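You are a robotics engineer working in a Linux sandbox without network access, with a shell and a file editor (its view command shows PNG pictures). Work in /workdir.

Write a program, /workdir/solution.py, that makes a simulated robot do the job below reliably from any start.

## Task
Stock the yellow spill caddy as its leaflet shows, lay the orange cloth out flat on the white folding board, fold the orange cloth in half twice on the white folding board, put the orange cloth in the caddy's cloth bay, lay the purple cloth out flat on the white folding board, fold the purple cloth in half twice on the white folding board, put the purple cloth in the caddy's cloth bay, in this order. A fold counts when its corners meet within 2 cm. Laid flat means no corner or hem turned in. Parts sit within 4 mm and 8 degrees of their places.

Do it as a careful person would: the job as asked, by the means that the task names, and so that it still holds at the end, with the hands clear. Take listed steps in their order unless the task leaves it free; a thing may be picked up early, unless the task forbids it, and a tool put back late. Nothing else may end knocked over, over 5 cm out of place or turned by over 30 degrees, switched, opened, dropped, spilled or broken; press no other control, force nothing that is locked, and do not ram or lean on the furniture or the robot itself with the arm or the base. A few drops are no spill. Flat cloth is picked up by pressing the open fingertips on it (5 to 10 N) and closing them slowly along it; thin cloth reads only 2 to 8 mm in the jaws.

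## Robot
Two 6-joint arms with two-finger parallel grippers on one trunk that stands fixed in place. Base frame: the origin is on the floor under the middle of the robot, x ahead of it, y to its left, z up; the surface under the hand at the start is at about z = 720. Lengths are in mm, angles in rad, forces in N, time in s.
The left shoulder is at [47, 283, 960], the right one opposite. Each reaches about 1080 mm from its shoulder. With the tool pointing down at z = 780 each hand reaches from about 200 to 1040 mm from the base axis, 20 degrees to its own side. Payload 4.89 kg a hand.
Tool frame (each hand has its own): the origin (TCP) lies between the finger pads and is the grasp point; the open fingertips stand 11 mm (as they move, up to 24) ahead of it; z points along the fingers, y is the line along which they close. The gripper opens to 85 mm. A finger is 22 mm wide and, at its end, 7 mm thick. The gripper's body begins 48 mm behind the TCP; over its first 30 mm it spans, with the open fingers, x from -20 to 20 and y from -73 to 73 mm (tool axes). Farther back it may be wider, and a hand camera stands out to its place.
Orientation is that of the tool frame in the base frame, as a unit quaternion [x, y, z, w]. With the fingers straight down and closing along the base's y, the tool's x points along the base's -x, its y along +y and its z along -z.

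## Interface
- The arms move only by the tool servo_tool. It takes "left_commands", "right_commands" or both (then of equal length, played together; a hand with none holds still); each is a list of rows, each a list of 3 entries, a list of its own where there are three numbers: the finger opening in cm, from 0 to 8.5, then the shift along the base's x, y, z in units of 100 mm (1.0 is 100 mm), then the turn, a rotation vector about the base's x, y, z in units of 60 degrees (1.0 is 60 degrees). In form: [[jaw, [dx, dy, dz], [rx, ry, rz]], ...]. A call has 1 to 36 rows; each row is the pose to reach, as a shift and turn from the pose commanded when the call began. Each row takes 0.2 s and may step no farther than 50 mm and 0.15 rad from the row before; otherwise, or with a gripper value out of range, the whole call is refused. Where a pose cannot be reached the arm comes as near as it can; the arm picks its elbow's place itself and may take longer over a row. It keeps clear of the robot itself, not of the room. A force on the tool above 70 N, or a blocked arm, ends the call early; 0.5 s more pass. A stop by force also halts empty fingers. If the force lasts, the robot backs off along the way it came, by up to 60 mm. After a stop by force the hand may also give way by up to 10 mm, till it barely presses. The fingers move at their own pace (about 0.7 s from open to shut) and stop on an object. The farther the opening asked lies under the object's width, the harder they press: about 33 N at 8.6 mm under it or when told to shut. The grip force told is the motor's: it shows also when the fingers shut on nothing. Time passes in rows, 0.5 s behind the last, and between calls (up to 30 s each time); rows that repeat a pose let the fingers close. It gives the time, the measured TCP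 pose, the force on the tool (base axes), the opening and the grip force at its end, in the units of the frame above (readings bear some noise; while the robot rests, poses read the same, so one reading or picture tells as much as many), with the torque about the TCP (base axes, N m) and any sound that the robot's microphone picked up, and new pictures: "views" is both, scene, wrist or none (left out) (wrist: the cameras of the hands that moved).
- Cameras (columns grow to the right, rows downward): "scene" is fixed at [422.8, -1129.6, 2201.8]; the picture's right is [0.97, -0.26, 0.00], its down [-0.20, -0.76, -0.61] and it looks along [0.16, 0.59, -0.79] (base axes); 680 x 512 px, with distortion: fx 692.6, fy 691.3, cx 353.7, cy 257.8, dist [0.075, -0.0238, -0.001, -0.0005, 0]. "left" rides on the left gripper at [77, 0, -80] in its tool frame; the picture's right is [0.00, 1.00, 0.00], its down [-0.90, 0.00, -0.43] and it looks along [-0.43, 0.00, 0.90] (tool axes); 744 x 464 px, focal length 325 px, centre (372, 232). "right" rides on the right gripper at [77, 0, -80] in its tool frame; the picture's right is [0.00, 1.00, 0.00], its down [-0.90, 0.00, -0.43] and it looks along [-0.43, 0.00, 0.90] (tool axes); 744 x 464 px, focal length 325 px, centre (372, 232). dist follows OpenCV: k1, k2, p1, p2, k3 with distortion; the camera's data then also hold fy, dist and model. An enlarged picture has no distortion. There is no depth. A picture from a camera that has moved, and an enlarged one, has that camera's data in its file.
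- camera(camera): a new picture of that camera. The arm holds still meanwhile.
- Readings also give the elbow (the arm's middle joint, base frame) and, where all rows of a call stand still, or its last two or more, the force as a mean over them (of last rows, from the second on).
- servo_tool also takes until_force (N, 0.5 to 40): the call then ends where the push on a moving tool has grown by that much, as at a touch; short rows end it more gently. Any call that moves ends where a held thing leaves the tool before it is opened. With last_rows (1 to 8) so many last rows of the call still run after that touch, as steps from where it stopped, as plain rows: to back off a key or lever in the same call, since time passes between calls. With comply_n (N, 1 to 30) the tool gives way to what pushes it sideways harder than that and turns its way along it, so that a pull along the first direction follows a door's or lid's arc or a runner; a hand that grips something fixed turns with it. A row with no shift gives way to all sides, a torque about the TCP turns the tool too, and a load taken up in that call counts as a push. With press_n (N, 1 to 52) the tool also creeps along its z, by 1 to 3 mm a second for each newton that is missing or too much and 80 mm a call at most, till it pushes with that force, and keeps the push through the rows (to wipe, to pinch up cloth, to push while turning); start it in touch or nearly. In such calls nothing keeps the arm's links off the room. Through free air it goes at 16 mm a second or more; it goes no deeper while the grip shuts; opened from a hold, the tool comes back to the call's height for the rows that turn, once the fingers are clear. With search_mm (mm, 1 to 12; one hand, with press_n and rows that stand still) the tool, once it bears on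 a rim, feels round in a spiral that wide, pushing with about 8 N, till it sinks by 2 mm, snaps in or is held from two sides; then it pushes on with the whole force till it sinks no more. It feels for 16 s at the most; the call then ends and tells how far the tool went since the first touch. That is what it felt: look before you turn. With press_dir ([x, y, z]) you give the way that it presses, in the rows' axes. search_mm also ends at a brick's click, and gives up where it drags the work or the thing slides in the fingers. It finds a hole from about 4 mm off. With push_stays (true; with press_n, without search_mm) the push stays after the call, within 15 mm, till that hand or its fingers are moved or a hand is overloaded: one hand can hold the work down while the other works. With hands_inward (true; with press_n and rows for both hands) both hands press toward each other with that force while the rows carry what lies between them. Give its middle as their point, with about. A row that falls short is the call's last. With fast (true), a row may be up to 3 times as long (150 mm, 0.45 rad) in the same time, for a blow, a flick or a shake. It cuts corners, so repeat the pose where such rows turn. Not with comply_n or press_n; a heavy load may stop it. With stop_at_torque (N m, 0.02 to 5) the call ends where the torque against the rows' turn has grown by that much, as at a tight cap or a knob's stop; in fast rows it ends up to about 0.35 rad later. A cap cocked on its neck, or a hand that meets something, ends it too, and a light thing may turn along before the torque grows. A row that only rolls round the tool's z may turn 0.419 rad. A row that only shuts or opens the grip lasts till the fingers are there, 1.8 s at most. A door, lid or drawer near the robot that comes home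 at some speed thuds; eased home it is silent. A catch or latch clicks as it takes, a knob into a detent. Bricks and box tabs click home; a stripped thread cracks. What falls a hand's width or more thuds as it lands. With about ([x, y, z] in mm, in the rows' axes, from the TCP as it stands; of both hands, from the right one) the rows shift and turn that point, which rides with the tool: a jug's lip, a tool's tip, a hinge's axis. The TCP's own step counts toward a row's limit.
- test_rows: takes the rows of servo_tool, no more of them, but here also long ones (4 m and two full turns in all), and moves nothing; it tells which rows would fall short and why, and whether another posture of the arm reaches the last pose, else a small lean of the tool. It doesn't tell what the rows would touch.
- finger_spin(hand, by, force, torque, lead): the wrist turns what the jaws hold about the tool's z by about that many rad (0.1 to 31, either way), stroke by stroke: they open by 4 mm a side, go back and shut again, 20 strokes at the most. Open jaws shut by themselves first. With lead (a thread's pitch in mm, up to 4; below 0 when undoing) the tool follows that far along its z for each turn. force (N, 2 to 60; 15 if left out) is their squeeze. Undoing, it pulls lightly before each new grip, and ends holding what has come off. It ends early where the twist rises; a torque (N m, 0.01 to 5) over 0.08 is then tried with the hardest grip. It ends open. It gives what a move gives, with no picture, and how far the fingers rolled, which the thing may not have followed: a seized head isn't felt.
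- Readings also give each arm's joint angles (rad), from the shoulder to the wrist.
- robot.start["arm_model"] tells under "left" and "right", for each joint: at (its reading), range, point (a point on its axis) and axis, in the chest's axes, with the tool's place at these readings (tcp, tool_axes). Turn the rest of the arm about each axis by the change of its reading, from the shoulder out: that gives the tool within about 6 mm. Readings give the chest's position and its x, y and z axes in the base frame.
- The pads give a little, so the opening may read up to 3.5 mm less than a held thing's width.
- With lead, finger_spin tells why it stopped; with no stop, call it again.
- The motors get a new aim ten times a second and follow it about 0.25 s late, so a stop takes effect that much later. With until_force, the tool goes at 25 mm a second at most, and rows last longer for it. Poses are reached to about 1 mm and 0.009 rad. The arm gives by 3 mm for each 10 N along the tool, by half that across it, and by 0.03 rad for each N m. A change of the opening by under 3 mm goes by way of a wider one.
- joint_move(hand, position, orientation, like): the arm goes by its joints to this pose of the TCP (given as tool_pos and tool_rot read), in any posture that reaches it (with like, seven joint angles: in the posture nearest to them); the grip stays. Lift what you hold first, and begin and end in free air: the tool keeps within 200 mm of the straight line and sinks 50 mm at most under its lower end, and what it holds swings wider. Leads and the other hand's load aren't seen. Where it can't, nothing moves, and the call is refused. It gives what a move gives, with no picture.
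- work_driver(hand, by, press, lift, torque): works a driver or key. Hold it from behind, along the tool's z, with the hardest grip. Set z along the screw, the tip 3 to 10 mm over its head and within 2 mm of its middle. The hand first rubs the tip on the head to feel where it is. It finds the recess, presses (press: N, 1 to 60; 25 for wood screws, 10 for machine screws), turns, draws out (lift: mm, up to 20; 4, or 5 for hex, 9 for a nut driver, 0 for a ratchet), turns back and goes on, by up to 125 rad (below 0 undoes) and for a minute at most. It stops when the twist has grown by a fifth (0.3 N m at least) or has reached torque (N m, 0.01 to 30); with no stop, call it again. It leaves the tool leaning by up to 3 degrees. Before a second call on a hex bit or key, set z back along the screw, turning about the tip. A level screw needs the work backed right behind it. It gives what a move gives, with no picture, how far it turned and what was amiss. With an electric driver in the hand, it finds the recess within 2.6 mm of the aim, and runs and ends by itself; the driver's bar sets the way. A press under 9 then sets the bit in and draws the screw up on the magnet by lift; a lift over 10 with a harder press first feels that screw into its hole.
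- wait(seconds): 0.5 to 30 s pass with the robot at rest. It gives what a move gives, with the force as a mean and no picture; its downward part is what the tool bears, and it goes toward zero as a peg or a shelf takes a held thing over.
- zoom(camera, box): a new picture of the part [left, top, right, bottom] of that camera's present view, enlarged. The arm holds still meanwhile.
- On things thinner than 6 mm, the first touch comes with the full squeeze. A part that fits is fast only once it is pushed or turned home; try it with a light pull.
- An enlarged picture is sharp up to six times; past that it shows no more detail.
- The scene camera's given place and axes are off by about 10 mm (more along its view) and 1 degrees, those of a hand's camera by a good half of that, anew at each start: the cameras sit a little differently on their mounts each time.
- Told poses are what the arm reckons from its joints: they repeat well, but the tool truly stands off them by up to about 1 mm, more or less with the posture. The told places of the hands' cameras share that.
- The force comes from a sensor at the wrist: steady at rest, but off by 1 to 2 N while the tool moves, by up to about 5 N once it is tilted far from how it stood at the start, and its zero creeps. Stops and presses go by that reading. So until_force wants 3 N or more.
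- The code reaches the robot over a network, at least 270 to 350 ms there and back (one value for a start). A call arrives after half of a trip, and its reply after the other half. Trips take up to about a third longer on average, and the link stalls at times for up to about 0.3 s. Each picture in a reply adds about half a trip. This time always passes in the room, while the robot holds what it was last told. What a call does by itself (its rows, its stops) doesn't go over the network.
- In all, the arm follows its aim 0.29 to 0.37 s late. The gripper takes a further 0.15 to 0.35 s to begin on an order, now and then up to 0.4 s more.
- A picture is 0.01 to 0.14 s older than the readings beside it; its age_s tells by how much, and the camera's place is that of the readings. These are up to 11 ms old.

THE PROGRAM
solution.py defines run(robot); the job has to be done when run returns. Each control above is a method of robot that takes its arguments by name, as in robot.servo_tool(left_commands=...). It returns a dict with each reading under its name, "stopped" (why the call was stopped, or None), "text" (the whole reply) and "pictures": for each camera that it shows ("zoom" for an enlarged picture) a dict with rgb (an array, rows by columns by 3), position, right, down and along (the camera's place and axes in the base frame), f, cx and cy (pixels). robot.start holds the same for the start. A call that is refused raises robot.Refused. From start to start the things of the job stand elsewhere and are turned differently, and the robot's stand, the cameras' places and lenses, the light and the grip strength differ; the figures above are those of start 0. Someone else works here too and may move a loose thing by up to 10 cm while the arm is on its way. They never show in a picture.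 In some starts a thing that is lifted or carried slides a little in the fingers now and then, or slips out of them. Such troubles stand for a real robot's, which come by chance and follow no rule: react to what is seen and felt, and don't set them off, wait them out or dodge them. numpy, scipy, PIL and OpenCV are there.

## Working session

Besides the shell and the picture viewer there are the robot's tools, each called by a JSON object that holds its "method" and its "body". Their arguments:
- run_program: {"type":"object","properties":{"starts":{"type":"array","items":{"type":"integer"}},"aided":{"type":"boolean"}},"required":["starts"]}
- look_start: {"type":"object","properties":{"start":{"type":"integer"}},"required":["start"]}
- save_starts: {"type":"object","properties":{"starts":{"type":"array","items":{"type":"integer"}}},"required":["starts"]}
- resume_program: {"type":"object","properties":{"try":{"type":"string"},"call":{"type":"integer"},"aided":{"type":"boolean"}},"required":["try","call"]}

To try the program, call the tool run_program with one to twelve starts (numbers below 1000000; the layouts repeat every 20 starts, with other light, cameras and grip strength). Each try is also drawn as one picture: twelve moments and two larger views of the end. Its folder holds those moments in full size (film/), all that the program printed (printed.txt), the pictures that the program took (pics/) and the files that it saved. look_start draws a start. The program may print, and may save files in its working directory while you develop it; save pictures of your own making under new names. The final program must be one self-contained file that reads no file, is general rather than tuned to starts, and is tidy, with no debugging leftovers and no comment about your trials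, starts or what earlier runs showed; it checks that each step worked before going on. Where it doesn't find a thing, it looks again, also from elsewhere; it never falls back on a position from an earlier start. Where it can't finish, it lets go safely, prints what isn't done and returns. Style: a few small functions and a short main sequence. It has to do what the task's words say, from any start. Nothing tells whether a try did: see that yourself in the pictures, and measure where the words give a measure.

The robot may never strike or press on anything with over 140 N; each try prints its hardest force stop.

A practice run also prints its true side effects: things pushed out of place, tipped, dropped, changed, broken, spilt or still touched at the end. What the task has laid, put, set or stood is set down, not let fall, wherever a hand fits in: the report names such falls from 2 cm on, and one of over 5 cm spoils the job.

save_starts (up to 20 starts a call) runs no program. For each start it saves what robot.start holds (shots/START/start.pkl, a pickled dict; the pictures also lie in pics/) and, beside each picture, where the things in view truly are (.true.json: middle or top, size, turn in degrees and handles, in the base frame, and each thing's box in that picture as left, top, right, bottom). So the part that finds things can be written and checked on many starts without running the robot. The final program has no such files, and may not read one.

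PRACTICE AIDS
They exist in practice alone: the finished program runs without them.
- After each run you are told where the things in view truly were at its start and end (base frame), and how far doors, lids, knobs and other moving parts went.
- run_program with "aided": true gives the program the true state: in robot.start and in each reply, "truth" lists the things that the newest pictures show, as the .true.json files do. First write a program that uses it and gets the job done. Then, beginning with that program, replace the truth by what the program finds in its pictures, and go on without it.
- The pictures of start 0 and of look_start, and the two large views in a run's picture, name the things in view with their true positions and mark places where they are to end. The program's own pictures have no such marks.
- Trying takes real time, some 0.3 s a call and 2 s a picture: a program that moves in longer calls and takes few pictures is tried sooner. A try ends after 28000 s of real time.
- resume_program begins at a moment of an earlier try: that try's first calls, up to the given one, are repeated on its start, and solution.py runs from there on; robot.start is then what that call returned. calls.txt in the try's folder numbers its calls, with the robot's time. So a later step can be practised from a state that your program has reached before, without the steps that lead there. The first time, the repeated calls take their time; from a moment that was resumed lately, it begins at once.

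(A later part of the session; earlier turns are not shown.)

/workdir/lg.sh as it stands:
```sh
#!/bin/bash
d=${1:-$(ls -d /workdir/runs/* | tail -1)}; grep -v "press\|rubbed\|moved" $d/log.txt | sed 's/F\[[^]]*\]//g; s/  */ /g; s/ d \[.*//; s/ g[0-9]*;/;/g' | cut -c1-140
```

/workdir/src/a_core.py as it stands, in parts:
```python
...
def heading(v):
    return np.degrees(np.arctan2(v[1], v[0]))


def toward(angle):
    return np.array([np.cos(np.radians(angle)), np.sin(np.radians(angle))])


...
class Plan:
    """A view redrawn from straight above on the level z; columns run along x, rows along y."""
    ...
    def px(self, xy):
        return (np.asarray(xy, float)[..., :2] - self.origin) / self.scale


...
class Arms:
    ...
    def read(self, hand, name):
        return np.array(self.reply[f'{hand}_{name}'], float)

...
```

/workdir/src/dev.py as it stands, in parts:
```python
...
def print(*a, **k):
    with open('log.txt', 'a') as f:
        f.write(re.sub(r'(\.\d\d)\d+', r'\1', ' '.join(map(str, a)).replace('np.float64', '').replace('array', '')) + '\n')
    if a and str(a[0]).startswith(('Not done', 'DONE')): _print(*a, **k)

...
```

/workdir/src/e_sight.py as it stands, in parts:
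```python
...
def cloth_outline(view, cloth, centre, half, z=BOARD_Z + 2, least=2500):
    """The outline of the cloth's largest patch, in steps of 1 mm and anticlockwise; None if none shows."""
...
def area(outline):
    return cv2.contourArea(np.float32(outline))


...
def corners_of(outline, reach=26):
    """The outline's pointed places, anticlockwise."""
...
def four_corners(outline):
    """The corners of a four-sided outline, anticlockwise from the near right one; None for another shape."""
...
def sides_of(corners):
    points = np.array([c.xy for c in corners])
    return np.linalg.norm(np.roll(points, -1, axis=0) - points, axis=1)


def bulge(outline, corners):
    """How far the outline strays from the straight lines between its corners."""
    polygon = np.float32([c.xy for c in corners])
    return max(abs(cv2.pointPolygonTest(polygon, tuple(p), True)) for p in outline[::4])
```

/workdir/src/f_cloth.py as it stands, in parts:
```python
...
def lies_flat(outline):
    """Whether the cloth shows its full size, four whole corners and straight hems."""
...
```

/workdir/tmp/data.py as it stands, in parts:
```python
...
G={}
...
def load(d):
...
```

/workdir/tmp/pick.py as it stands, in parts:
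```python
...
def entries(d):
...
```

View /workdir/tmp/m.png

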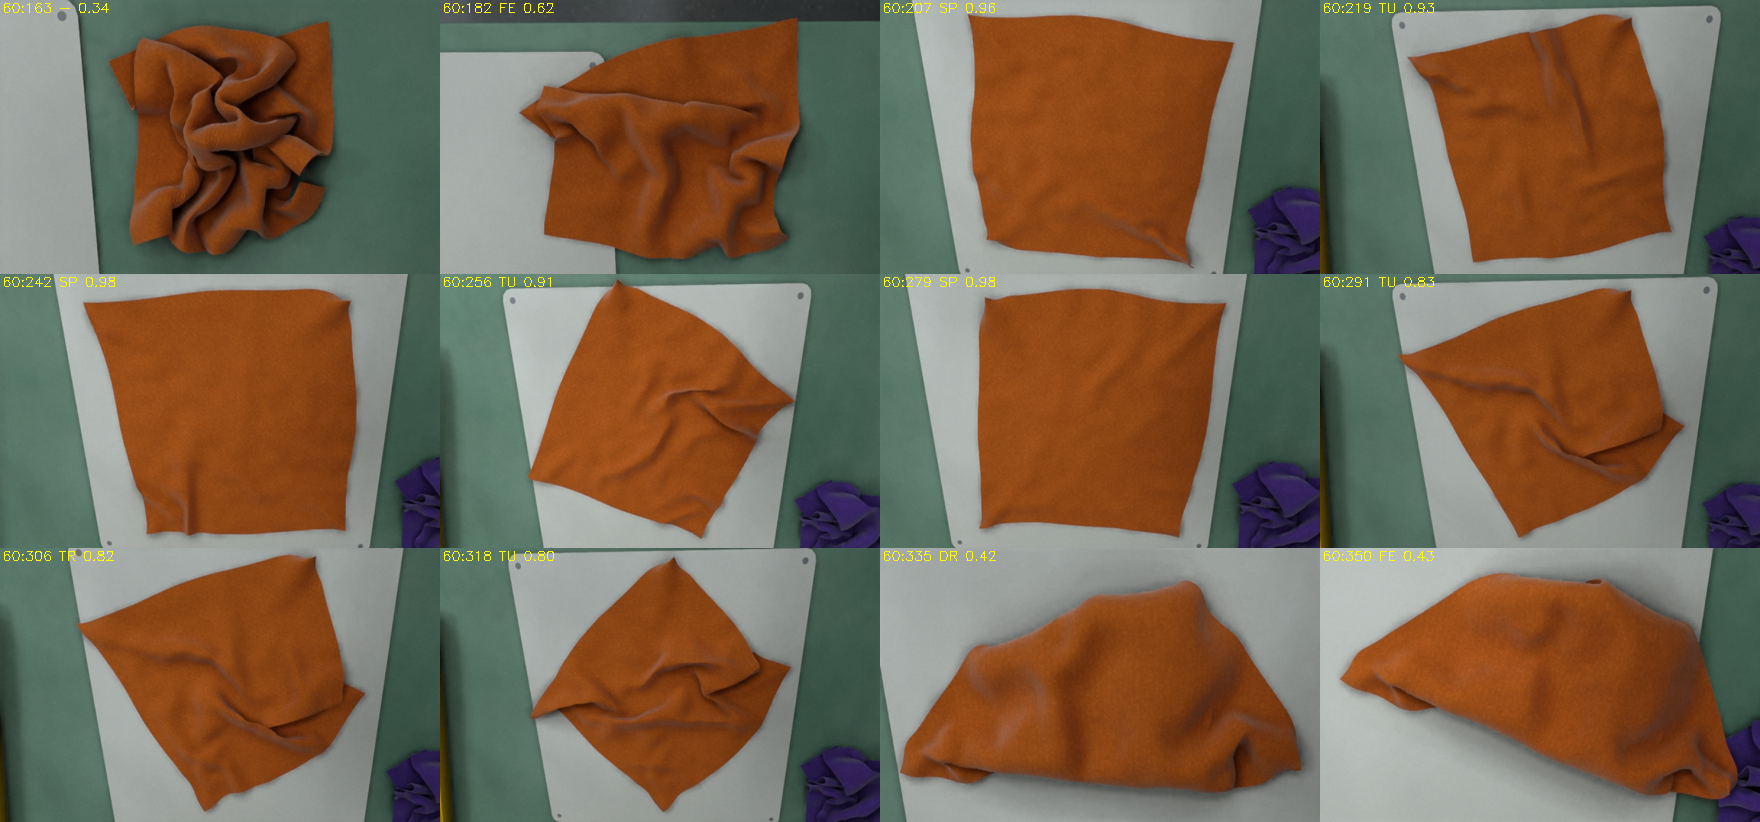

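```bash
cd /workdir && for s in 64 66 58; do echo "=== $s"; grep CADDY runs/072_start$s/log.txt; ./lg.sh runs/072_start$s | awk '/FOLDED/{n++} n==2' | sed -n '1,/DONE/p' | grep -v "flat?\|rated\|slid" | cut -c1-130; done
```

```text
=== 64
CADDY Caddy(centre=([ 890.3, -396.1]), yaw=(2.19)) 257.4
 FOLDED
 true [[842, -32, 734], [835, -27, 724], [832, -29, 725], [844, -28, 727]] open 0.26 top 757.0
== seen 4 orange open 0.26 top 757.0 [ 4 8 10 12 13 14]
 rectangle? [133.5 141.5 134.3 140.7] 7.4 0.94
 true [[691, -36, 733], [683, -31, 724], [681, -34, 724], [693, -32, 727]] open 0.26 top 754.0
 rectangle? [132.7 140.5 134.6 139. ] 8.2 0.94
== edge orange open 0.26 top 754.0 [ 4 7 10 13 13 14]
 front [555.1 -38.7 693.1 -34.7 696.4 105.8 555.1 100.3]
 true [[697, -39, 733], [689, -34, 724], [686, -36, 724], [698, -34, 727]] open 0.26 top 754.0
 rectangle? [133.1 141.1 135. 139. ] 7.7 0.95
== edge orange open 0.26 top 754.0 [ 4 8 9 13 13 15]
 front [561.2 -40.1 698.9 -37.2 702.6 103.8 561.2 98.9]
 bitten t=600.8 r [555 31 733] w4.0; 
 CARRY
 peek over
 true [[1113, -409, 764], [1104, -380, 757], [1106, -385, 759], [1120, -392, 753]] open 0.12 top 896.0
 peek wall
 true [[1076, -431, 737], [1066, -376, 737], [1065, -418, 732], [1080, -417, 728]] open 0.16 top 859.0
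 peek down
 true [[1046, -433, 729], [1029, -394, 725], [1037, -425, 725], [1050, -421, 725]] open 0.21 top 806.0
 in bay t=618.2 r [ 907 -365 761] w3.6; 
 peek in
 true [[1019, -439, 732], [1009, -401, 725], [1011, -431, 725], [1024, -427, 726]] open 0.24 top 763.0
 true [[1019, -439, 731], [1009, -401, 725], [1011, -431, 725], [1025, -427, 725]] open 0.26 top 755.0
== seen 7 orange open 0.26 top 755.0 [13 15 15 30 31 40]
 rectangle? [129.6 142.8 137.6 144. ] 10.7 0.96
DONE orange cloth 633.1
=== 66
CADDY Caddy(centre=([ 853.7, -402.1]), yaw=(-8.20)) 273.6
 FOLDED
 true [[857, -57, 724], [858, -54, 727], [863, -60, 730], [849, -61, 733]] open 0.28 top 752.0
== seen 4 orange open 0.28 top 752.0 [ 4 8 9 13 13 14]
 rectangle? [140.7 131.8 134.7 143.9] 8.0 1.01
 true [[696, -27, 724], [697, -25, 727], [702, -30, 730], [687, -32, 733]] open 0.29 top 746.0
 rectangle? [139.8 133.6 137.2 141.7] 6.2 1.01
== edge orange open 0.29 top 746.0 [ 4 8 9 14 14 15]
 front [555.5 -40.5 701.3 -29.1 695.9 104.4 555.5 101.1]
 true [[703, -27, 724], [705, -24, 727], [709, -30, 730], [695, -32, 733]] open 0.28 top 749.0
 rectangle? [141.2 133.5 136.2 142.5] 6.1 1.02
== edge orange open 0.28 top 749.0 [ 5 8 9 13 14 14]
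 front [564.6 -40.9 709.1 -28.8 702.7 104.6 564.6 101.6]
 bitten t=605.0 r [556 35 733] w7.1; 
 peek bad bite
 true [[702, -25, 724], [703, -22, 727], [706, -28, 729], [692, -29, 733]] open 0.28 top 750.0
TROUBLE orange cloth the edge of the cloth was missed or crumpled 608.7
== seen 7 orange open 0.28 top 748.0 [ 4 7 7 14 14 15]
 rectangle? [138.7 133.5 136. 139.1] 8.0 1.01
 true [[697, -29, 724], [699, -26, 727], [702, -33, 730], [687, -34, 733]] open 0.29 top 748.0
 rectangle? [139. 132.9 135.5 140. ] 7.8 1.01
== edge orange open 0.29 top 748.0 [ 5 8 9 14 15 16]
 front [557.3 -39.6 701.4 -31. 698.2 101.9 557.3 100.4]
 true [[702, -29, 724], [703, -26, 727], [706, -32, 730], [692, -34, 733]] open 0.28 top 748.0
 rectangle? [139.2 133.2 134.7 140.6] 7.6 1.01
== edge orange open 0.28 top 748.0 [ 4 7 8 14 14 15]
 front [561.9 -40.7 706. -30.7 701.3 102.4 561.9 99.8]
 bitten t=694.3 r [555 33 734] w3.6; 
 CARRY
 peek over
 true [[1069, -466, 754], [1078, -455, 751], [1092, -466, 756], [1094, -469, 774]] open 0.11 top 894.0
 peek wall
 true [[1031, -456, 721], [1040, -445, 721], [1040, -457, 722], [1034, -460, 736]] open 0.14 top 857.0
 peek down
 true [[1004, -454, 725], [1011, -444, 727], [1009, -459, 729], [995, -459, 734]] open 0.22 top 803.0
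 in bay t=711.5 r [ 877 -375 762] w3.6; 
 peek in
 true [[989, -451, 725], [996, -440, 726], [994, -455, 728], [980, -456, 733]] open 0.25 top 762.0
 true [[989, -451, 725], [996, -441, 726], [995, -456, 728], [980, -456, 733]] open 0.28 top 755.0
== seen 7 orange open 0.28 top 755.0 [ 8 12 13 15 16 23]
 rectangle? [140.6 133.6 145.5 137.2] 12.9 1.02
DONE orange cloth 726.3
=== 58
CADDY Caddy(centre=([ 834.8, -395.1]), yaw=(-7.60)) 251.8
 FOLDED
 true [[848, -29, 729], [830, -27, 732], [835, -31, 728], [840, -27, 728]] open 0.27 top 751.0
== seen 4 orange open 0.27 top 751.0 [ 6 8 8 11 13 18]
 rectangle? [144.2 136.3 134.2 138.5] 8.0 0.97
 true [[706, -29, 729], [688, -30, 733], [693, -34, 728], [697, -29, 728]] open 0.27 top 746.0
 rectangle? [144.8 135.5 139.9 138.5] 7.9 0.98
== edge orange open 0.27 top 746.0 [ 6 8 9 10 14 18]
 front [555.7 -39.4 704.8 -28.2 696.2 107.1 555.7 99.1]
 true [[712, -29, 729], [695, -30, 733], [700, -34, 728], [704, -29, 728]] open 0.27 top 746.0
 rectangle? [146. 135.8 138.7 139.4] 7.7 0.99
== edge orange open 0.27 top 746.0 [ 6 8 8 10 13 17]
 front [562.1 -41.4 711.8 -27.9 701.5 107.5 562.1 98. ]
 bitten t=673.0 r [555 34 733] w8.2; 
 peek bad bite
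 true [[711, -24, 727], [694, -24, 735], [698, -33, 728], [702, -28, 729]] open 0.27 top 744.0
TROUBLE orange cloth the edge of the cloth was missed or crumpled 676.7
 true [[711, -25, 727], [693, -25, 735], [698, -34, 728], [702, -29, 728]] open 0.28 top 743.0
== seen 7 orange open 0.28 top 743.0 [ 6 10 12 12 16 20]
 rectangle? [146.7 127. 146.5 136.4] 11.2 1.00
 true [[710, -32, 727], [693, -30, 735], [697, -40, 728], [701, -35, 728]] open 0.28 top 742.0
 rectangle? [146.2 122.5 145.7 137.4] 14.7 1.01
== edge orange open 0.28 top 742.0 [ 6 10 12 13 15 19]
 front [559.4 -38.3 709.7 -31.1 709. 91.5 559.4 99.2]
 bitten t=734.8 r [556 31 733] w6.2; 
 peek bad bite
 true [[707, -29, 728], [689, -27, 735], [694, -39, 729], [698, -33, 729]] open 0.27 top 748.0
TROUBLE orange cloth the edge of the cloth was missed or crumpled 738.5
 true [[707, -29, 727], [689, -27, 735], [694, -39, 728], [698, -34, 729]] open 0.29 top 746.0
== seen 7 orange open 0.29 top 746.0 [ 6 10 13 15 16 20]
 rectangle? [145.8 126.8 148.9 135.6] 10.1 1.01
 true [[709, -35, 727], [691, -32, 736], [695, -44, 728], [700, -39, 729]] open 0.28 top 745.0
 rectangle? [147.3 126.4 149.8 135.4] 10.2 1.01
== edge orange open 0.28 top 745.0 [ 7 10 13 15 17 20]
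 front [559.5 -39.4 708.2 -34.2 711.7 92.2 559.5 96. ]
 bitten t=797.3 r [556 28 733] w7.0; 
 peek bad bite
 true [[705, -35, 727], [687, -32, 736], [691, -44, 728], [696, -39, 729]] open 0.27 top 747.0
TROUBLE orange cloth the edge of the cloth was missed or crumpled 801.1
 true [[705, -35, 727], [687, -33, 736], [691, -44, 728], [696, -39, 729]] open 0.29 top 745.0
== seen 7 orange open 0.29 top 745.0 [ 7 10 13 14 17 20]
 rectangle? [146.8 127.5 149.8 134.7] 10.6 1.01
 true [[709, -35, 727], [691, -32, 736], [696, -44, 728], [700, -39, 729]] open 0.28 top 745.0
 rectangle? [148.1 127.2 149.8 135.4] 10.8 1.01
== edge orange open 0.28 top 745.0 [ 6 10 13 15 16 20]
 front [560.2 -38.1 708.6 -34.9 712.8 92.2 560.2 97.2]
 bitten t=859.4 r [555 30 734] w3.1; 
 CARRY
 peek over
 true [[1073, -459, 755], [1083, -453, 775], [1030, -455, 766], [1070, -468, 770]] open 0.13 top 893.0
 peek wall
 true [[1021, -453, 721], [1017, -445, 737], [1006, -467, 738], [1014, -459, 734]] open 0.15 top 855.0
 peek down
 true [[991, -451, 739], [978, -444, 734], [967, -464, 729], [978, -455, 730]] open 0.22 top 801.0
 in bay t=876.5 r [ 857 -368 763] w3.5; 
 peek in
 true [[975, -449, 726], [958, -441, 735], [949, -461, 730], [959, -453, 729]] open 0.25 top 760.0
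 true [[974, -449, 726], [958, -442, 735], [949, -462, 729], [959, -453, 729]] open 0.28 top 751.0
== seen 7 orange open 0.28 top 751.0 [13 13 16 20 23 28]
 rectangle? [151. 137.6 121.2 133.7] 19.3 1.03
DONE orange cloth 891.3
```

```bash
cd /workdir && cat tmp/folds.py; python3 tmp/folds.py 072; cat tmp/t4.txt; cat tmp/cal0.txt
```

```text
import sys,glob,re,numpy as np
sys.path.insert(0,'tmp')
from pick import entries
np.set_printoptions(linewidth=200)
def trues(seg): return [np.array(eval(l.strip()[5:l.strip().index(']]')+2])) for l in seg if l.strip().startswith('true')]
for d in sorted(glob.glob(f'runs/{sys.argv[1]}_start*')):
    E=entries(d); v=[l for l in E[0]['L'] if l.startswith('VARIANT')] if E else ''
    for a,b in zip(E,E[1:]):
        if b['m']=='FOLDED':
            A,B=a['true'],b['true']; seg=a['L'][a['line']:b['line']]
            w=[re.findall(r' w([\d.]+)',l) for l in seg if 'bitten t' in l][-1]
            land=trues(seg[[i for i,l in enumerate(seg) if 'landed t' in l][-1]:])[0]
            o=np.argsort(A[:,0]); 
            if a['o']>0.7:
                top=sorted(o[:2],key=lambda i:-A[i,1]); low=sorted(o[2:],key=lambda i:-A[i,1])
                print(a['s'],v[0][8:] if v else '','P' if a['purple'] else 'O','F1 %.2f'%a['o'],w,'landed',[(land[t]-land[l])[:2].tolist() for t,l in zip(top,low)],'after',[(B[t]-B[l])[:2].tolist() for t,l in zip(top,low)],'low moved',[(B[l]-A[l])[:2].tolist() for l in low],'hems',A[top[0],1]-A[top[1],1],A[low[0],1]-A[low[1],1])
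            else:
                top,low=o[:2],o[2:]; m=B[low].mean(0)
                print(a['s'],v[0][8:] if v else '','P' if a['purple'] else 'O','   F2',w,'landed',(land[top].mean(0)-land[low].mean(0))[:2].round().tolist(),'after',(B[top].mean(0)-m)[:2].round().tolist(),'top',(B[top]-m)[:,:2].round().astype(int).tolist(),'low',(B[low]-m)[:,:2].round().astype(int).tolist(),'low moved',(m-A[low].mean(0))[:2].round().tolist(),'max',round(np.linalg.norm(B[:,None]-B[None],axis=2).max()))
        if b['m']=='CARRY':
            f=lambda B: round(np.linalg.norm(B[:,None]-B[None],axis=2).max())
            seg=a['L'][a['line']:b['line']]; w=[re.findall(r' w([\d.]+)',l) for l in seg if 'bitten t' in l]
            print(a['s'],v[0][8:] if v else '','P' if a['purple'] else 'O','       BAY',w,f(a['true']),'->',f(b['true']))
57 01 O F1 0.99 ['2.0', '1.6'] landed [[-19, -2], [-19, 3]] after [[3, 0], [-5, 3]] low moved [[1, 1], [-1, -1]] hems 273 275
57 01 O    F2 ['2.4', '2.8'] landed [-16.0, 1.0] after [8.0, -3.0] top [[7, -6], [8, 0]] low [[0, 1], [0, -1]] low moved [-8.0, -5.0] max 13
57 01 O        BAY [['3.6']] 13 -> 15
57 01 P F1 0.99 ['2.0', '2.0'] landed [[-20, -3], [-20, -1]] after [[3, -1], [6, -2]] low moved [[5, 1], [-2, -1]] hems 279 273
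58 01 O F1 1.00 ['1.6', '2.0'] landed [[-25, 2], [-18, -2]] after [[-6, 4], [4, -4]] low moved [[1, -1], [-2, -2]] hems 280 271
58 01 O    F2 ['2.3', '2.3'] landed [-18.0, 0.0] after [2.0, 1.0] top [[10, 0], [-8, 2]] low [[-2, -2], [2, 2]] low moved [-4.0, -5.0] max 18
58 01 O        BAY [['3.1']] 20 -> 28
61 00 O F1 0.97 ['1.9', '1.9'] landed [[-23, -1], [-20, 0]] after [[-1, 1], [4, -2]] low moved [[4, -2], [0, 0]] hems 276 277
61 00 O    F2 ['2.6', '2.6'] landed [-16.0, 0.0] after [4.0, -0.0] top [[8, -1], [0, 0]] low [[0, 1], [0, -1]] low moved [12.0, 7.0] max 11
61 00 O        BAY [['3.2']] 11 -> 15
61 00 P F1 0.96 ['1.9', '1.9'] landed [[-17, -2], [-18, -2]] after [[3, 1], [7, -6]] low moved [[8, -1], [0, 1]] hems 276 271
61 00 P    F2 ['2.6', '1.9'] landed [-14.0, 10.0] after [0.0, 8.0] top [[6, 6], [-6, 11]] low [[0, -2], [0, 2]] low moved [10.0, 0.0] max 15
62 10 O F1 0.97 ['1.7', '2.0'] landed [[-21, -2], [-22, -3]] after [[0, 0], [3, -5]] low moved [[4, -1], [0, 1]] hems 279 276
62 10 O    F2 ['2.3', '2.3'] landed [-20.0, -2.0] after [-0.0, -1.0] top [[7, -1], [-8, -1]] low [[0, 0], [0, 0]] low moved [13.0, 9.0] max 15
62 10 O        BAY [['3.3']] 16 -> 14
62 10 P F1 0.99 ['1.7', '2.0'] landed [[-11, -2], [-22, -5]] after [[10, -6], [-1, -7]] low moved [[2, 9], [-1, 0]] hems 278 266
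63 00 O F1 0.98 ['1.7', '1.7'] landed [[-20, 0], [-20, 4]] after [[2, 3], [1, 2]] low moved [[1, -1], [0, 1]] hems 275 275
63 00 O    F2 ['2.3', '2.3'] landed [-16.0, -1.0] after [6.0, -2.0] top [[4, -4], [8, 0]] low [[-2, 2], [2, -2]] low moved [-3.0, 0.0] max 12
63 00 O        BAY [['3.6']] 13 -> 15
63 00 P F1 0.97 ['1.7', '2.1'] landed [[-12, -2], [-16, 1]] after [[1, 0], [3, 0]] low moved [[-3, 0], [3, 0]] hems 276 274
64 10 O F1 0.98 ['2.1', '1.5'] landed [[-21, -5], [-16, 2]] after [[3, -3], [-1, 0]] low moved [[1, 0], [-3, -2]] hems 272 275
64 10 O    F2 ['2.9', '2.5'] landed [-14.0, 2.0] after [10.0, -2.0] top [[8, -4], [10, 0]] low [[-2, -1], [2, 1]] low moved [-5.0, -4.0] max 14
64 10 O        BAY [['4.0']] 15 -> 40
64 10 P F1 1.00 ['2.1', '2.1'] landed [[-18, 0], [-19, -2]] after [[2, 1], [5, -4]] low moved [[1, 0], [0, -1]] hems 274 273
64 10 P    F2 ['2.5', '2.5'] landed [-14.0, -2.0] after [13.0, -4.0] top [[17, -4], [9, -4]] low [[0, 2], [0, -2]] low moved [-0.0, -8.0] max 22
64 10 P        BAY [['4.0']] 22 -> 17
65 01 O F1 0.98 ['2.0', '2.0'] landed [[-20, -2], [-23, -2]] after [[1, -1], [-1, -4]] low moved [[-1, 0], [4, 1]] hems 278 276
65 01 O    F2 ['2.4', '2.4'] landed [-22.0, 2.0] after [1.0, 0.0] top [[6, 1], [-4, 0]] low [[0, 1], [0, -1]] low moved [5.0, 4.0] max 11
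65 01 O        BAY [['3.2']] 11 -> 13
65 01 P F1 1.00 ['1.5', '1.5'] landed [[-18, 3], [-21, -3]] after [[6, 4], [4, -2]] low moved [[0, 1], [2, 2]] hems 277 272
66 01 O F1 1.00 ['2.1', '2.1'] landed [[-23, -2], [-20, 0]] after [[-2, 2], [2, -3]] low moved [[6, -3], [0, 0]] hems 279 278
66 01 O    F2 ['2.3', '2.7'] landed [-20.0, -4.0] after [-2.0, -5.0] top [[6, -4], [-8, -6]] low [[0, -2], [0, 2]] low moved [18.0, 6.0] max 14
66 01 O        BAY [['3.6']] 15 -> 23
66 01 P F1 0.99 ['2.1', '2.1'] landed [[-16, -5], [-12, 3]] after [[8, -5], [6, 2]] low moved [[-4, 2], [1, 1]] hems 271 275
67 01 O F1 0.99 ['2.0', '2.0'] landed [[-22, 0], [-18, -4]] after [[-2, 1], [6, -4]] low moved [[0, -1], [-1, -2]] hems 279 271
67 01 O    F2 ['2.4', '2.4'] landed [-19.0, 2.0] after [9.0, 4.0] top [[20, 4], [-2, 3]] low [[0, 0], [0, 0]] low moved [-2.0, -4.0] max 22
67 01 O        BAY [['3.7']] 21 -> 22
67 01 P F1 0.99 ['2.0', '2.0'] landed [[-20, -2], [-19, -1]] after [[7, -2], [1, -1]] low moved [[1, 3], [-2, -1]] hems 278 273
68 11 O F1 0.96 ['2.0', '2.0'] landed [[-5, 5], [-23, -6]] after [[19, 9], [-8, 2]] low moved [[0, -2], [15, -3]] hems 269 258
    DEBUG.update(over=85, cap=400)
    try:
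        stow_cloth(arms, cloth, board, 1)
    except (Failed, robot.Refused) as e:
        print('FAILED', e)
    find_cloth(arms, cloth, board)
    arms.mount['left'] = np.array([2.044, -3.601, -7.301, 0.178, -0.415, -0.419]); arms.gain['left'] = np.array([1.103, 1.229, 1.408])
    arms.mount['right'] = np.array([-1.105, 2.612, 16.958, -0.052, 0.579, -0.033]); arms.gain['right'] = np.array([1.321, 1.383, 1.505])
```

```bash
cd /workdir; for s in 58 62 64 66 67 57 65; do echo "== $s"; ./lg.sh runs/072_start$s | awk '/FOLDED/{n++} n==1' | sed -n '1,/FOLDED/p' >/dev/null; awk '/FOLDED/{n++} n==1 && /true|peek|PEAK/ {print} n==2 && /true/ {print; exit}' runs/072_start$s/log.txt | sed 's/ open.*//; s/  */ /g' | tail -6; done
```

```text
== 58
 true [[564, -41, 722], [570, -38, 714], [839, -27, 732], [843, -21, 734]]
 PEAK [131.6 132.3] flaps [22.4 20.3]
 true [[807, -26, 790], [806, -23, 789], [835, -30, 732], [839, -25, 734]]
 peek landed
 true [[821, -29, 750], [820, -25, 750], [836, -29, 725], [840, -25, 729]]
 true [[848, -29, 729], [830, -27, 732], [835, -31, 728], [840, -27, 728]]
== 62
 true [[842, -53, 725], [842, -53, 728], [562, -39, 720], [568, -37, 716]]
 PEAK [132.8 132.2] flaps [21.9 20.8]
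 true [[852, -46, 726], [852, -46, 728], [807, -53, 793], [805, -50, 788]]
 peek landed
 true [[855, -44, 724], [856, -44, 726], [837, -47, 754], [835, -44, 749]]
 true [[855, -44, 725], [855, -44, 727], [862, -45, 730], [847, -45, 733]]
== 64
 true [[563, -37, 717], [840, -23, 724], [837, -26, 724], [563, -37, 720]]
 PEAK [130.5 131.3] flaps [23.7 21.2]
 true [[804, -23, 795], [836, -25, 724], [833, -27, 724], [805, -22, 793]]
 peek landed
 true [[819, -26, 756], [835, -26, 724], [832, -28, 725], [820, -25, 754]]
 true [[842, -32, 734], [835, -27, 724], [832, -29, 725], [844, -28, 727]]
== 66
 true [[839, -63, 724], [841, -61, 727], [563, -41, 718], [568, -40, 714]]
 PEAK [133.8 131.1] flaps [20.6 20.7]
 true [[853, -59, 724], [855, -56, 727], [805, -64, 792], [803, -63, 789]]
 peek landed
 true [[856, -57, 724], [858, -54, 727], [838, -60, 753], [836, -59, 751]]
 true [[857, -57, 724], [858, -54, 727], [863, -60, 730], [849, -61, 733]]
== 67
 true [[563, -37, 723], [570, -32, 713], [840, -14, 731], [841, -13, 736]]
 PEAK [130. 133.8] flaps [21.8 19.7]
 true [[810, -17, 790], [809, -10, 788], [836, -18, 731], [836, -17, 736]]
 peek landed
 true [[820, -18, 750], [819, -12, 749], [839, -16, 728], [838, -17, 732]]
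 true [[858, -13, 733], [836, -14, 734], [838, -17, 728], [838, -17, 732]]
== 57
 PEAK [130.1 129. ] flaps [25. 22.8]
 true [[800, -30, 795], [833, -27, 724], [833, -30, 728], [800, -25, 792]]
 true [[800, -30, 796], [833, -27, 724], [833, -30, 728], [800, -25, 792]]
 peek landed
 true [[815, -32, 756], [831, -29, 724], [831, -31, 726], [815, -26, 753]]
 true [[838, -37, 732], [831, -30, 724], [831, -32, 725], [839, -31, 728]]
== 65
 true [[840, -51, 724], [839, -50, 727], [561, -36, 719], [568, -38, 714]]
 PEAK [131.1 129. ] flaps [22.4 22.3]
 true [[845, -48, 724], [844, -47, 727], [802, -46, 796], [801, -48, 792]]
 peek landed
 true [[845, -48, 724], [844, -46, 728], [824, -44, 756], [822, -46, 752]]
 true [[845, -48, 724], [844, -46, 726], [851, -46, 732], [840, -47, 731]]
```

```bash
cd /workdir && python3 tmp/pick.py 072 "s=='60' and o<0.6 and m!='-' or s=='68' and m!='-' and not purple" 5 350 30; grep -A3 "== seen" runs/072_start60/log.txt | grep "pairs" | tail -12 | cut -c1-100
```

```text
31
   pairs [((8.1), 'fetch'), ((9.3), 'fetch')]
   pairs []
   pairs []
   pairs []
   pairs []
   pairs [((8.6), 'fetch'), ((8.7), 'turn_heap'), ((9.4), 'fetch')]
   pairs []
   pairs [((5.7), 'turn_heap'), ((6.9), 'fetch'), ((8.5), 'fetch')]
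   pairs []
   pairs []
   pairs []
   pairs []
```

View /workdir/tmp/m.png

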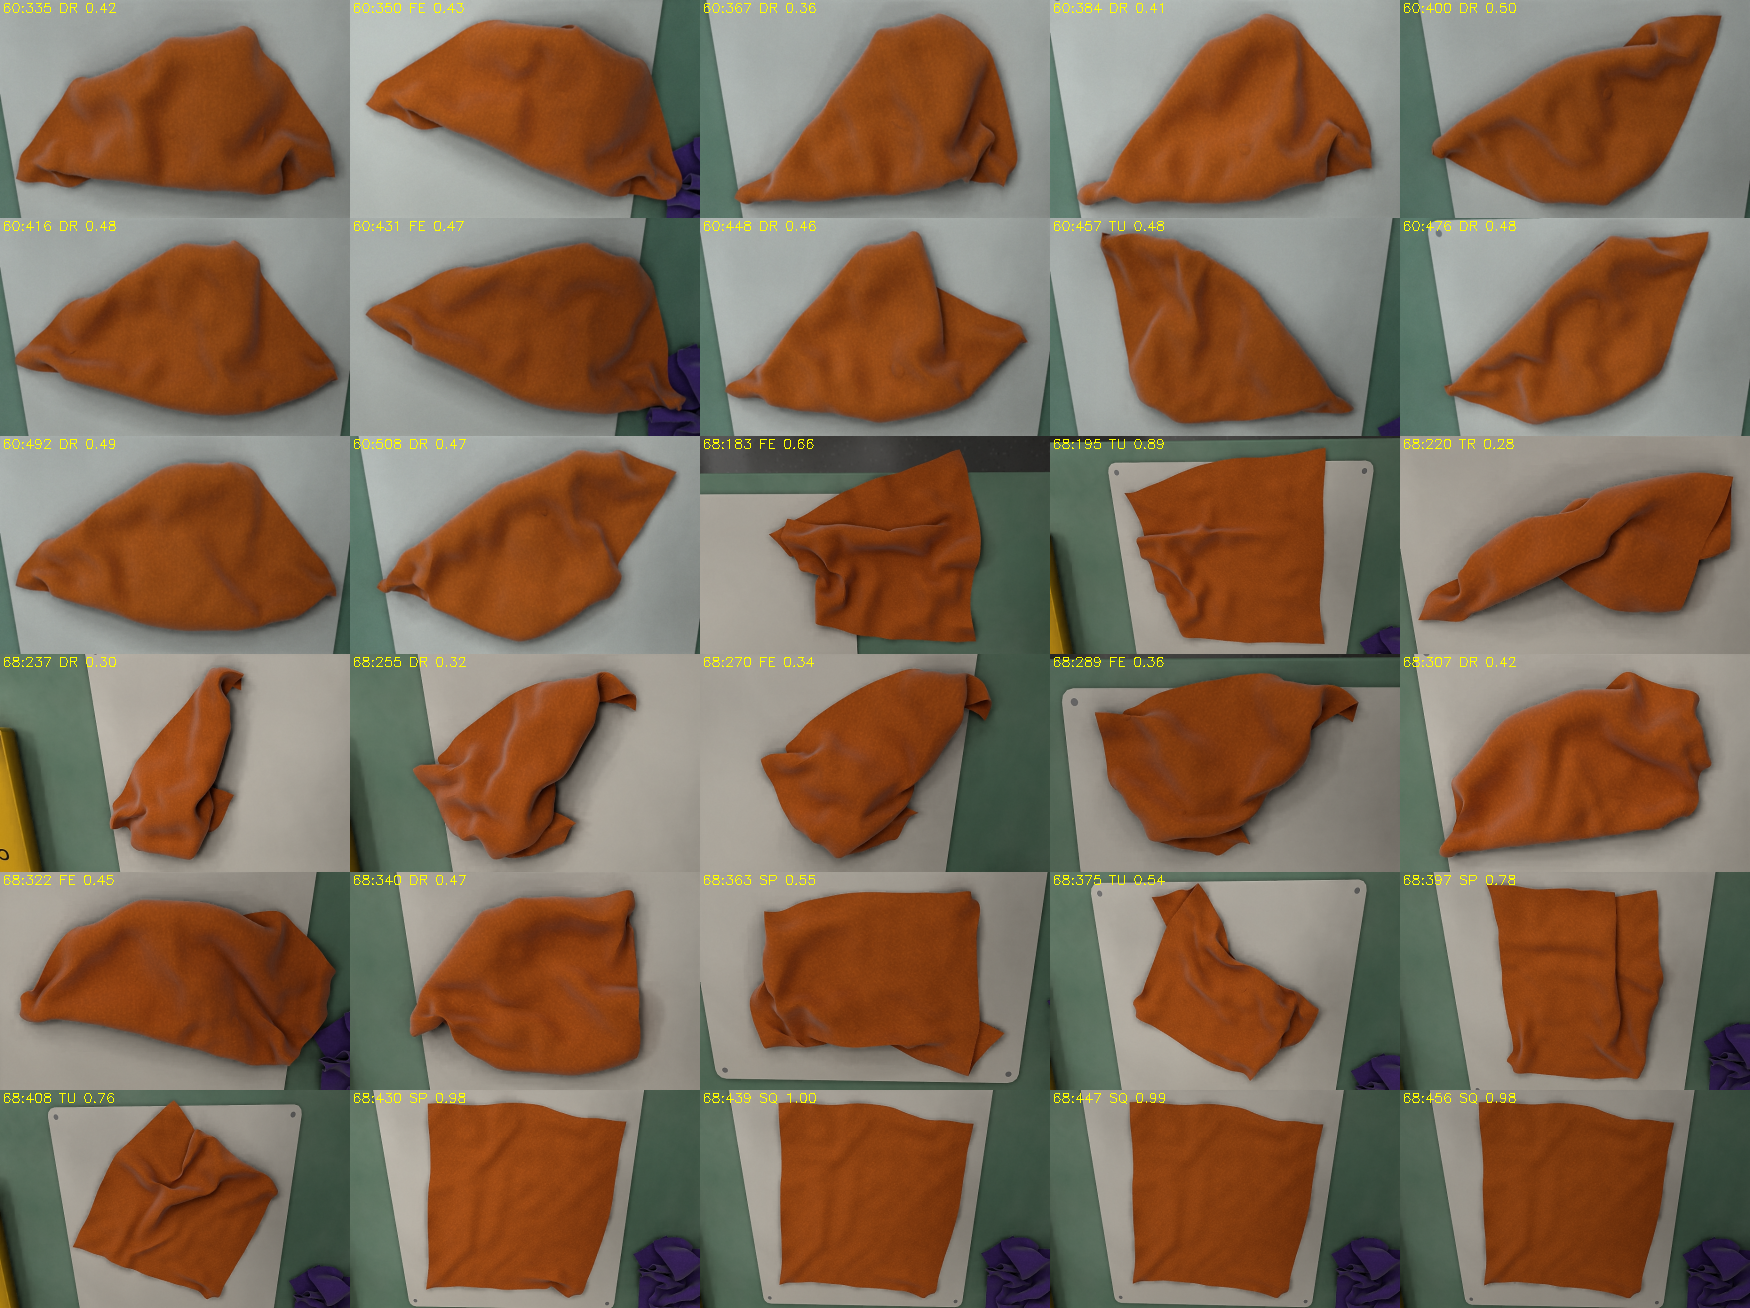

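```bash
cd /workdir && cat > tmp/tips.py <<'E'
import sys,glob; sys.path.insert(0,'tmp')
from data import *
globals().update({k:v for k,v in G.items() if k!='print'})
rows=[];tiles=[]
for d in sorted(glob.glob('runs/06[0-9]_*')+glob.glob('runs/07*')+glob.glob('runs/05[5-9]_*')):
    try: D=load(d)
    except Exception as e: continue
    for e in D:
        if e['open']<0.88 or 'seen 0' not in e['tag']: continue
        o=cloth_outline(e['view'],e['cloth'],e['true'][:,:2].mean(0),260)
        cs=four_corners(o)
        if cs is None: print(e['f'],'no four',e['open']); continue
        ok=lies_flat(o)
        for c in cs:
            i=np.linalg.norm(o-c.xy,axis=1).argmin()
            r=9; ahead,behind=np.roll(o,-r,0)-o,np.roll(o,r,0)-o; an=(heading(behind.T)-heading(ahead.T))%360
            small=min(an[(i+np.arange(-8,9))%len(o)])
            t=e['true'][np.linalg.norm(e['true'][:,:2]-c.xy,axis=1).argmin()]
            dist=np.linalg.norm(t[:2]-c.xy)
            if c.angle>104 or c.blunt>4.5 or dist>9:
                p=Plan(e['view'],c.xy+15*toward(c.inward),45,725,0.6); im=np.clip(p.rgb[...,::-1]*(1.2 if 'orange' in e['tag'] else 1.6),0,1)**0.7*255; im=im.astype(np.uint8).copy()
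                cv2.circle(im,tuple(np.int32(p.px(t))),2,(0,255,0),-1)
                cv2.putText(im,'%d %d b%.0f %s'%(c.angle,small,c.blunt,'OK' if ok else '-'),(1,11),0,0.42,(255,0,0),1)
                cv2.putText(im,'z%d o%.2f s%d'%(t[2]-723,e['open'],sides_of(cs).min()),(1,146),0,0.42,(255,0,0),1)
                tiles.append((c.angle,im))
        rows.append((e['open'],area(o)/280**2,sides_of(cs).min(),bulge(o,cs),ok))
print(len(rows),len(tiles))
for r in sorted(rows):
    if not r[4]: print(np.round(r[:4],2).tolist(),end='; ')
tiles=[t for a,t in sorted(tiles,key=lambda t:-t[0])][:96]; tiles+=[tiles[0]*0]*(-len(tiles)%12)
cv2.imwrite('tmp/m.png',np.vstack([np.hstack(tiles[i:i+12]) for i in range(0,len(tiles),12)]))
E
python3 tmp/tips.py
```

```text
122 78
[0.88, 0.82, 246.45, 27.21]; [0.88, 0.82, 249.08, 22.36]; [0.88, 0.82, 240.33, 14.88]; [0.88, 0.83, 239.93, 17.15]; [0.88, 0.84, 235.81, 14.43]; [0.89, 0.83, 244.37, 10.12]; [0.89, 0.83, 250.49, 14.96]; [0.89, 0.83, 224.1, 14.19]; [0.89, 0.83, 233.82, 8.82]; [0.89, 0.83, 244.07, 9.02]; [0.89, 0.83, 230.63, 34.89]; [0.9, 0.84, 240.59, 16.38]; [0.9, 0.85, 222.68, 22.75]; [0.9, 0.85, 248.94, 28.86]; [0.91, 0.84, 258.89, 29.04]; [0.91, 0.84, 223.29, 16.0]; [0.91, 0.85, 238.93, 11.8]; [0.91, 0.85, 223.08, 16.99]; [0.91, 0.85, 250.78, 19.78]; [0.91, 0.86, 249.85, 21.45]; [0.92, 0.86, 262.36, 21.88]; [0.92, 0.86, 239.47, 32.51]; [0.93, 0.86, 241.91, 11.5]; [0.93, 0.86, 246.27, 16.86]; [0.93, 0.88, 233.49, 22.85]; [0.93, 0.88, 257.34, 23.24]; [0.93, 0.88, 250.09, 24.14]; [0.94, 0.88, 262.09, 13.09]; [0.94, 0.89, 229.73, 29.84]; [0.95, 0.88, 263.83, 11.43]; [0.96, 0.89, 250.06, 13.17]; [0.96, 0.89, 248.57, 12.73]; [0.98, 0.91, 254.5, 11.65]; [0.98, 0.92, 244.62, 21.83]; [0.98, 0.92, 251.78, 13.5]; [0.99, 0.86, 259.45, 11.67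]; 
```

View /workdir/tmp/m.png

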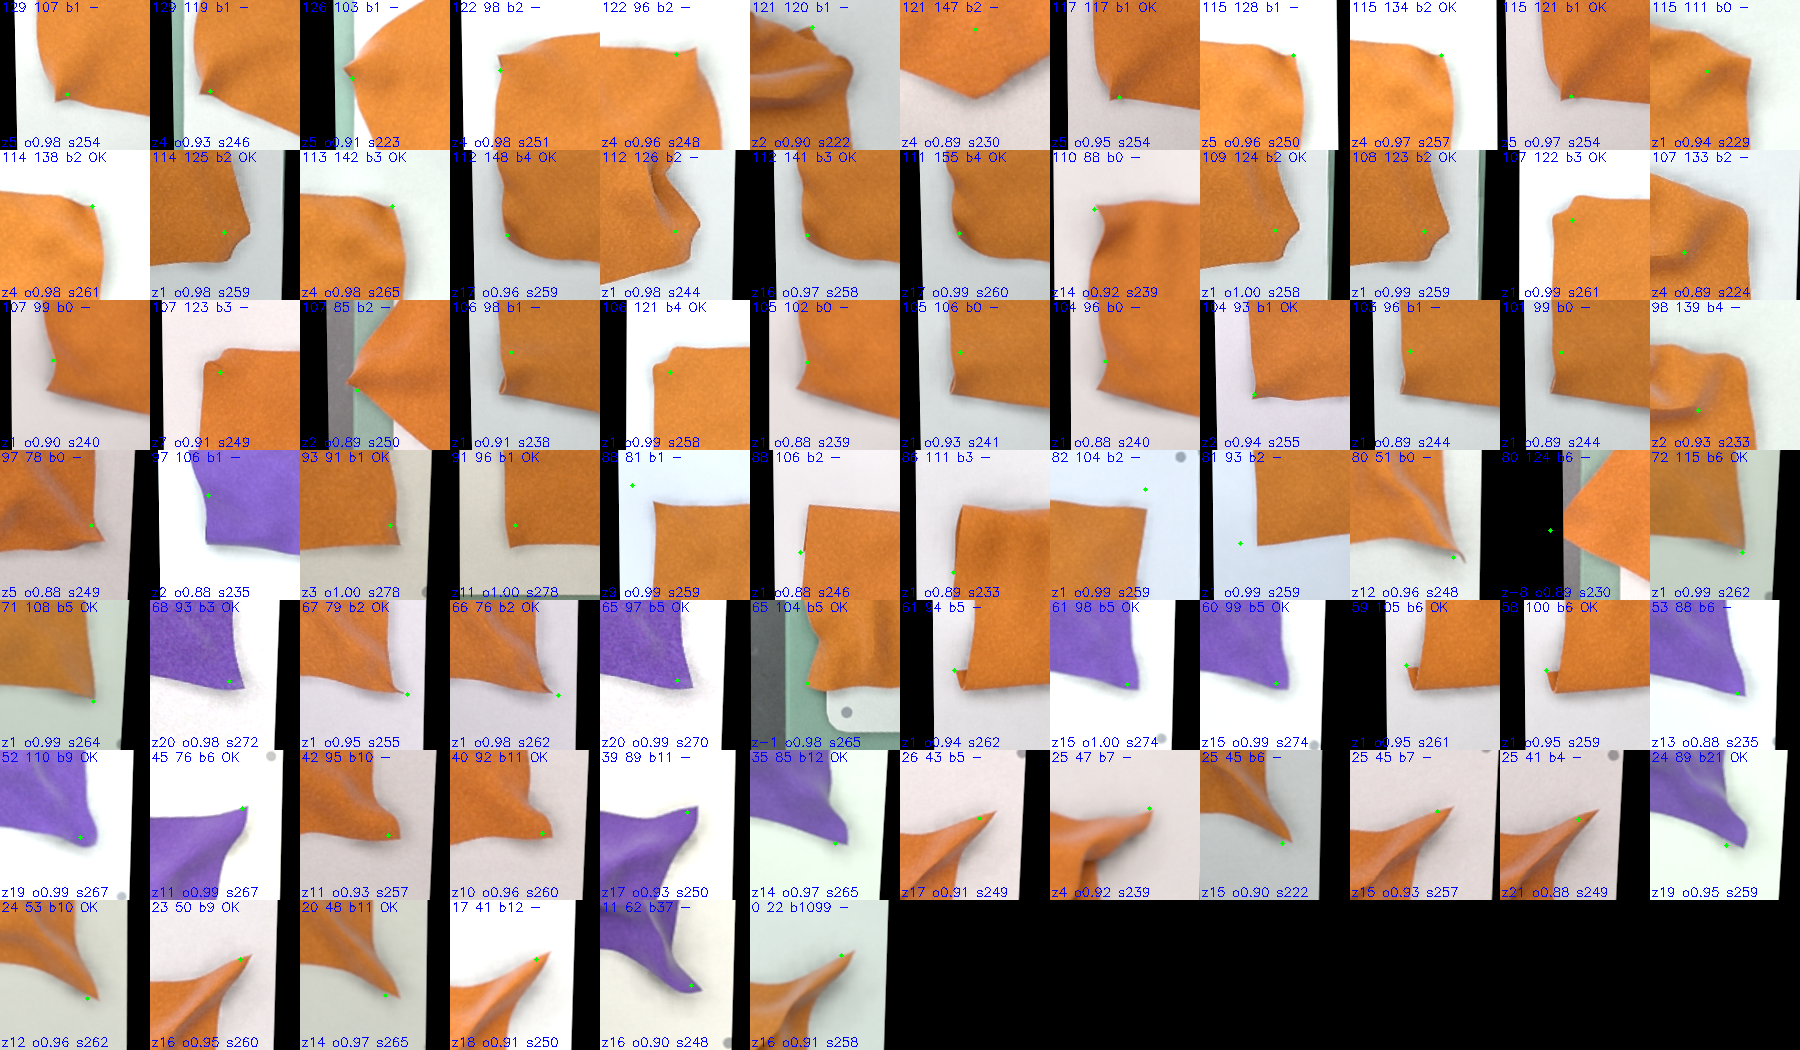

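```bash
cd /workdir && cat > tmp/tuck.py <<'E'
import sys,glob; sys.path.insert(0,'tmp')
from data import *
from pick import entries
globals().update({k:v for k,v in G.items() if k!='print'})
for d in sorted(glob.glob(f'runs/{sys.argv[1]}_*')):
    D=load(d); E=entries(d); line=d[-2:]+': '
    for e,en in zip(D,E):
        if 'seen 0' not in e['tag']: continue
        if en['m']=='-': line+='\n    '+e['cloth'].name[:1].upper()+' '
        if e['open']<0.8: line+=en['m'][:2]+' '; continue
        o=cloth_outline(e['view'],e['cloth'],e['true'][:,:2].mean(0),260)
        ins=[cv2.pointPolygonTest(np.float32(o),(float(t[0]),float(t[1])),True) for t in e['true']]
        cs=corners_of(o); dist=[min(np.linalg.norm(c.xy-t[:2]) for c in cs) for t in e['true']]
        m=e['true'][:,:2].mean(0)
        line+='%s(%.2f %s) '%(en['m'][:2],e['open'],' '.join('c%d%s:in%d,d%d,z%d'%(i,'NF'[int(t[0]>m[0])],a,b,t[2]-723) for i,(t,a,b) in enumerate(zip(e['true'],ins,dist)) if a>3 or b>8))
    print(line)
E
python3 tmp/tuck.py 072
```

```text
57: 
    O - FE TU SP TU SP(0.95 ) SQ(1.00 ) SQ(1.00 ) 
    P - FE TU SP TU TU SP(0.98 ) SQ(1.00 ) 
58: 
    O - FE TU FE(0.89 c3F:in34,d42,z4) TR(0.85 c3F:in36,d44,z4) TU(0.85 c3N:in37,d45,z4) SP(0.98 ) SQ(0.99 ) 
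    P - FE FE FE TU 
59: 
    O - FE TU SP(0.98 ) SQ(1.00 ) 
60: 
    O - FE SP(0.96 c0F:in-8,d11,z12) TU(0.93 ) SP(0.98 ) TU(0.91 ) SP(0.98 ) TU(0.83 ) TR(0.82 ) TU(0.80 ) DR FE DR DR DR DR FE DR TU DR DR DR 
61: 
    O - FE SP(0.99 ) SQ(0.99 ) 
    P - FE TU TR TU FE SP(0.95 c0F:in-3,d10,z19) SQ(0.97 ) 
62: TR FE SP(0.96 ) SQ(0.99 ) 
    P - FE DR SP TU SP TU SP(0.99 c0F:in4,d11,z20) SQ(0.98 c0F:in4,d10,z20) 
63: 
    O - FE TU SP TU SP(0.96 ) SQ(1.00 ) 
    P - FE FE FE FE(0.87 c2N:in15,d27,z1) SP(0.85 c0F:in3,d11,z21 c2N:in1,d28,z1) TU(0.87 c0F:in5,d12,z20 c2N:in2,d27,z1) SP(1.00 ) SQ(1.00 ) 
64: 
    O - FE TU SP(0.99 ) SQ(1.00 c1F:in1,d10,z3 c2N:in5,d11,z11) 
    P - FE FE TU SP(0.99 ) SQ(0.99 ) 
65: 
    O - FE SP(0.98 ) SQ(1.00 ) 
    P - FE TU SP TU TU TR SP(0.88 c1N:in2,d28,z2) TU SP(0.97 ) SQ(0.99 ) 
66: 
    O - FE SP(0.99 c1N:in-11,d11,z1 c2N:in-19,d19,z9 c3F:in-13,d11,z1) SQ(1.00 ) 
    P - FE FE FE SP(0.90 ) TU(0.93 ) SP(0.99 ) SQ(1.00 ) SQ(1.00 ) 
67: 
    O - FE TU SP TU SP(0.95 ) SQ(0.97 ) 
    P - FE FE TU FE SP TU TU SP(0.99 c0F:in4,d7,z19) SQ(1.00 c0F:in2,d10,z15) SQ(0.99 c0F:in2,d10,z15) 
68: 
    O - FE TU(0.89 c3F:in34,d44,z4) TR DR DR FE FE DR FE DR SP TU SP TU SP(0.98 c1F:in9,d15,z1) SQ(1.00 c1F:in8,d14,z1) SQ(0.99 c1F:in8,d14,z1) SQ(0.98 c1F:in8,d14,z1) 
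```

```bash
cd /workdir && python3 - <<'E'
import glob,re,numpy as np
for f in sorted(glob.glob('runs/*/log.txt')):
    t=open(f).read()
    c=np.array([[float(x) for x in m] for m in re.findall(r'Caddy\(centre=\(\[ *([-\d.]+), *([-\d.]+) *\]\), yaw=\(?([-\d.]+)',t)])
    if len(c)>1 and np.ptp(c,axis=0).max()>4: print(f,c.round().tolist())
E
grep -n "true\|== seen\|SPREAD\|SQUARE" runs/072_start66/log.txt | sed -n 5,12p | cut -c1-150; cat runs/072_start66/printed.txt | tail; cat tmp/dec.py
```

```text
78:   SPREAD far
85:      true [[939, 170, 724], [668, 173, 724], [657, -104, 732], [932, -105, 724]] open 0.99 top 733.0 d [271 393 275 277 383 275]
86:== seen 0 orange open 0.99 top 733.0 [271 275 275 277 383 393]
89:   SQUARE 8.7
92:      true [[938, 170, 724], [665, 175, 724], [659, -104, 732], [932, -110, 724]] open 1.0 top 733.0 d [273 391 280 279 391 273]
93:== seen 0 orange open 1.0 top 733.0 [273 273 279 280 391 391]
98:      true [[834, 169, 724], [562, 168, 713], [559, -109, 720], [836, -109, 724]] open 0.99 top 733.0 d [272 391 278 277 390 277]
104:      true [[834, 169, 724], [564, 168, 715], [562, -111, 722], [838, -109, 724]] open 1.0 top 734.0 d [270 390 278 279 390 276]
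DONE orange cloth 726.3
Not done: time cap
import sys,glob; sys.path.insert(0,'tmp')
from data import *
np.set_printoptions(precision=0,suppress=True)
def fake(name):
    def f(arms,*d): print('     ->',name,[np.round(getattr(x,'xy',x)) if not isinstance(x,G['Pair']) else [c.xy.round() for c in x] for x in d[1:-1] if not isinstance(x,str)])
    f.__name__=name; return f
for n in ('fetch','spread','turn_heap','drag'): G[n]=fake(n)
G['print']=lambda *a,**k: print('    ',*[str(x).replace('np.float64','').replace('array','') for x in a]) if 'pairs' in a[0] else None
for s in sys.argv[2].split(','):
    D=load(f'/workdir/runs/{sys.argv[1]}_start{s}')
    for k,e in enumerate(D):
        if eval(sys.argv[3],{},dict(e,k=k,p='purple' in e['tag'])):
            o=G['cloth_outline'](e['view'],e['cloth'],e['true'][:,:2].mean(0),260)
            print(s,k,e['tag'][:30],e['true'][:,:2].tolist()); G['open_out'](None,e['cloth'],e['view'],o,np.array([785.,30]),[])
```

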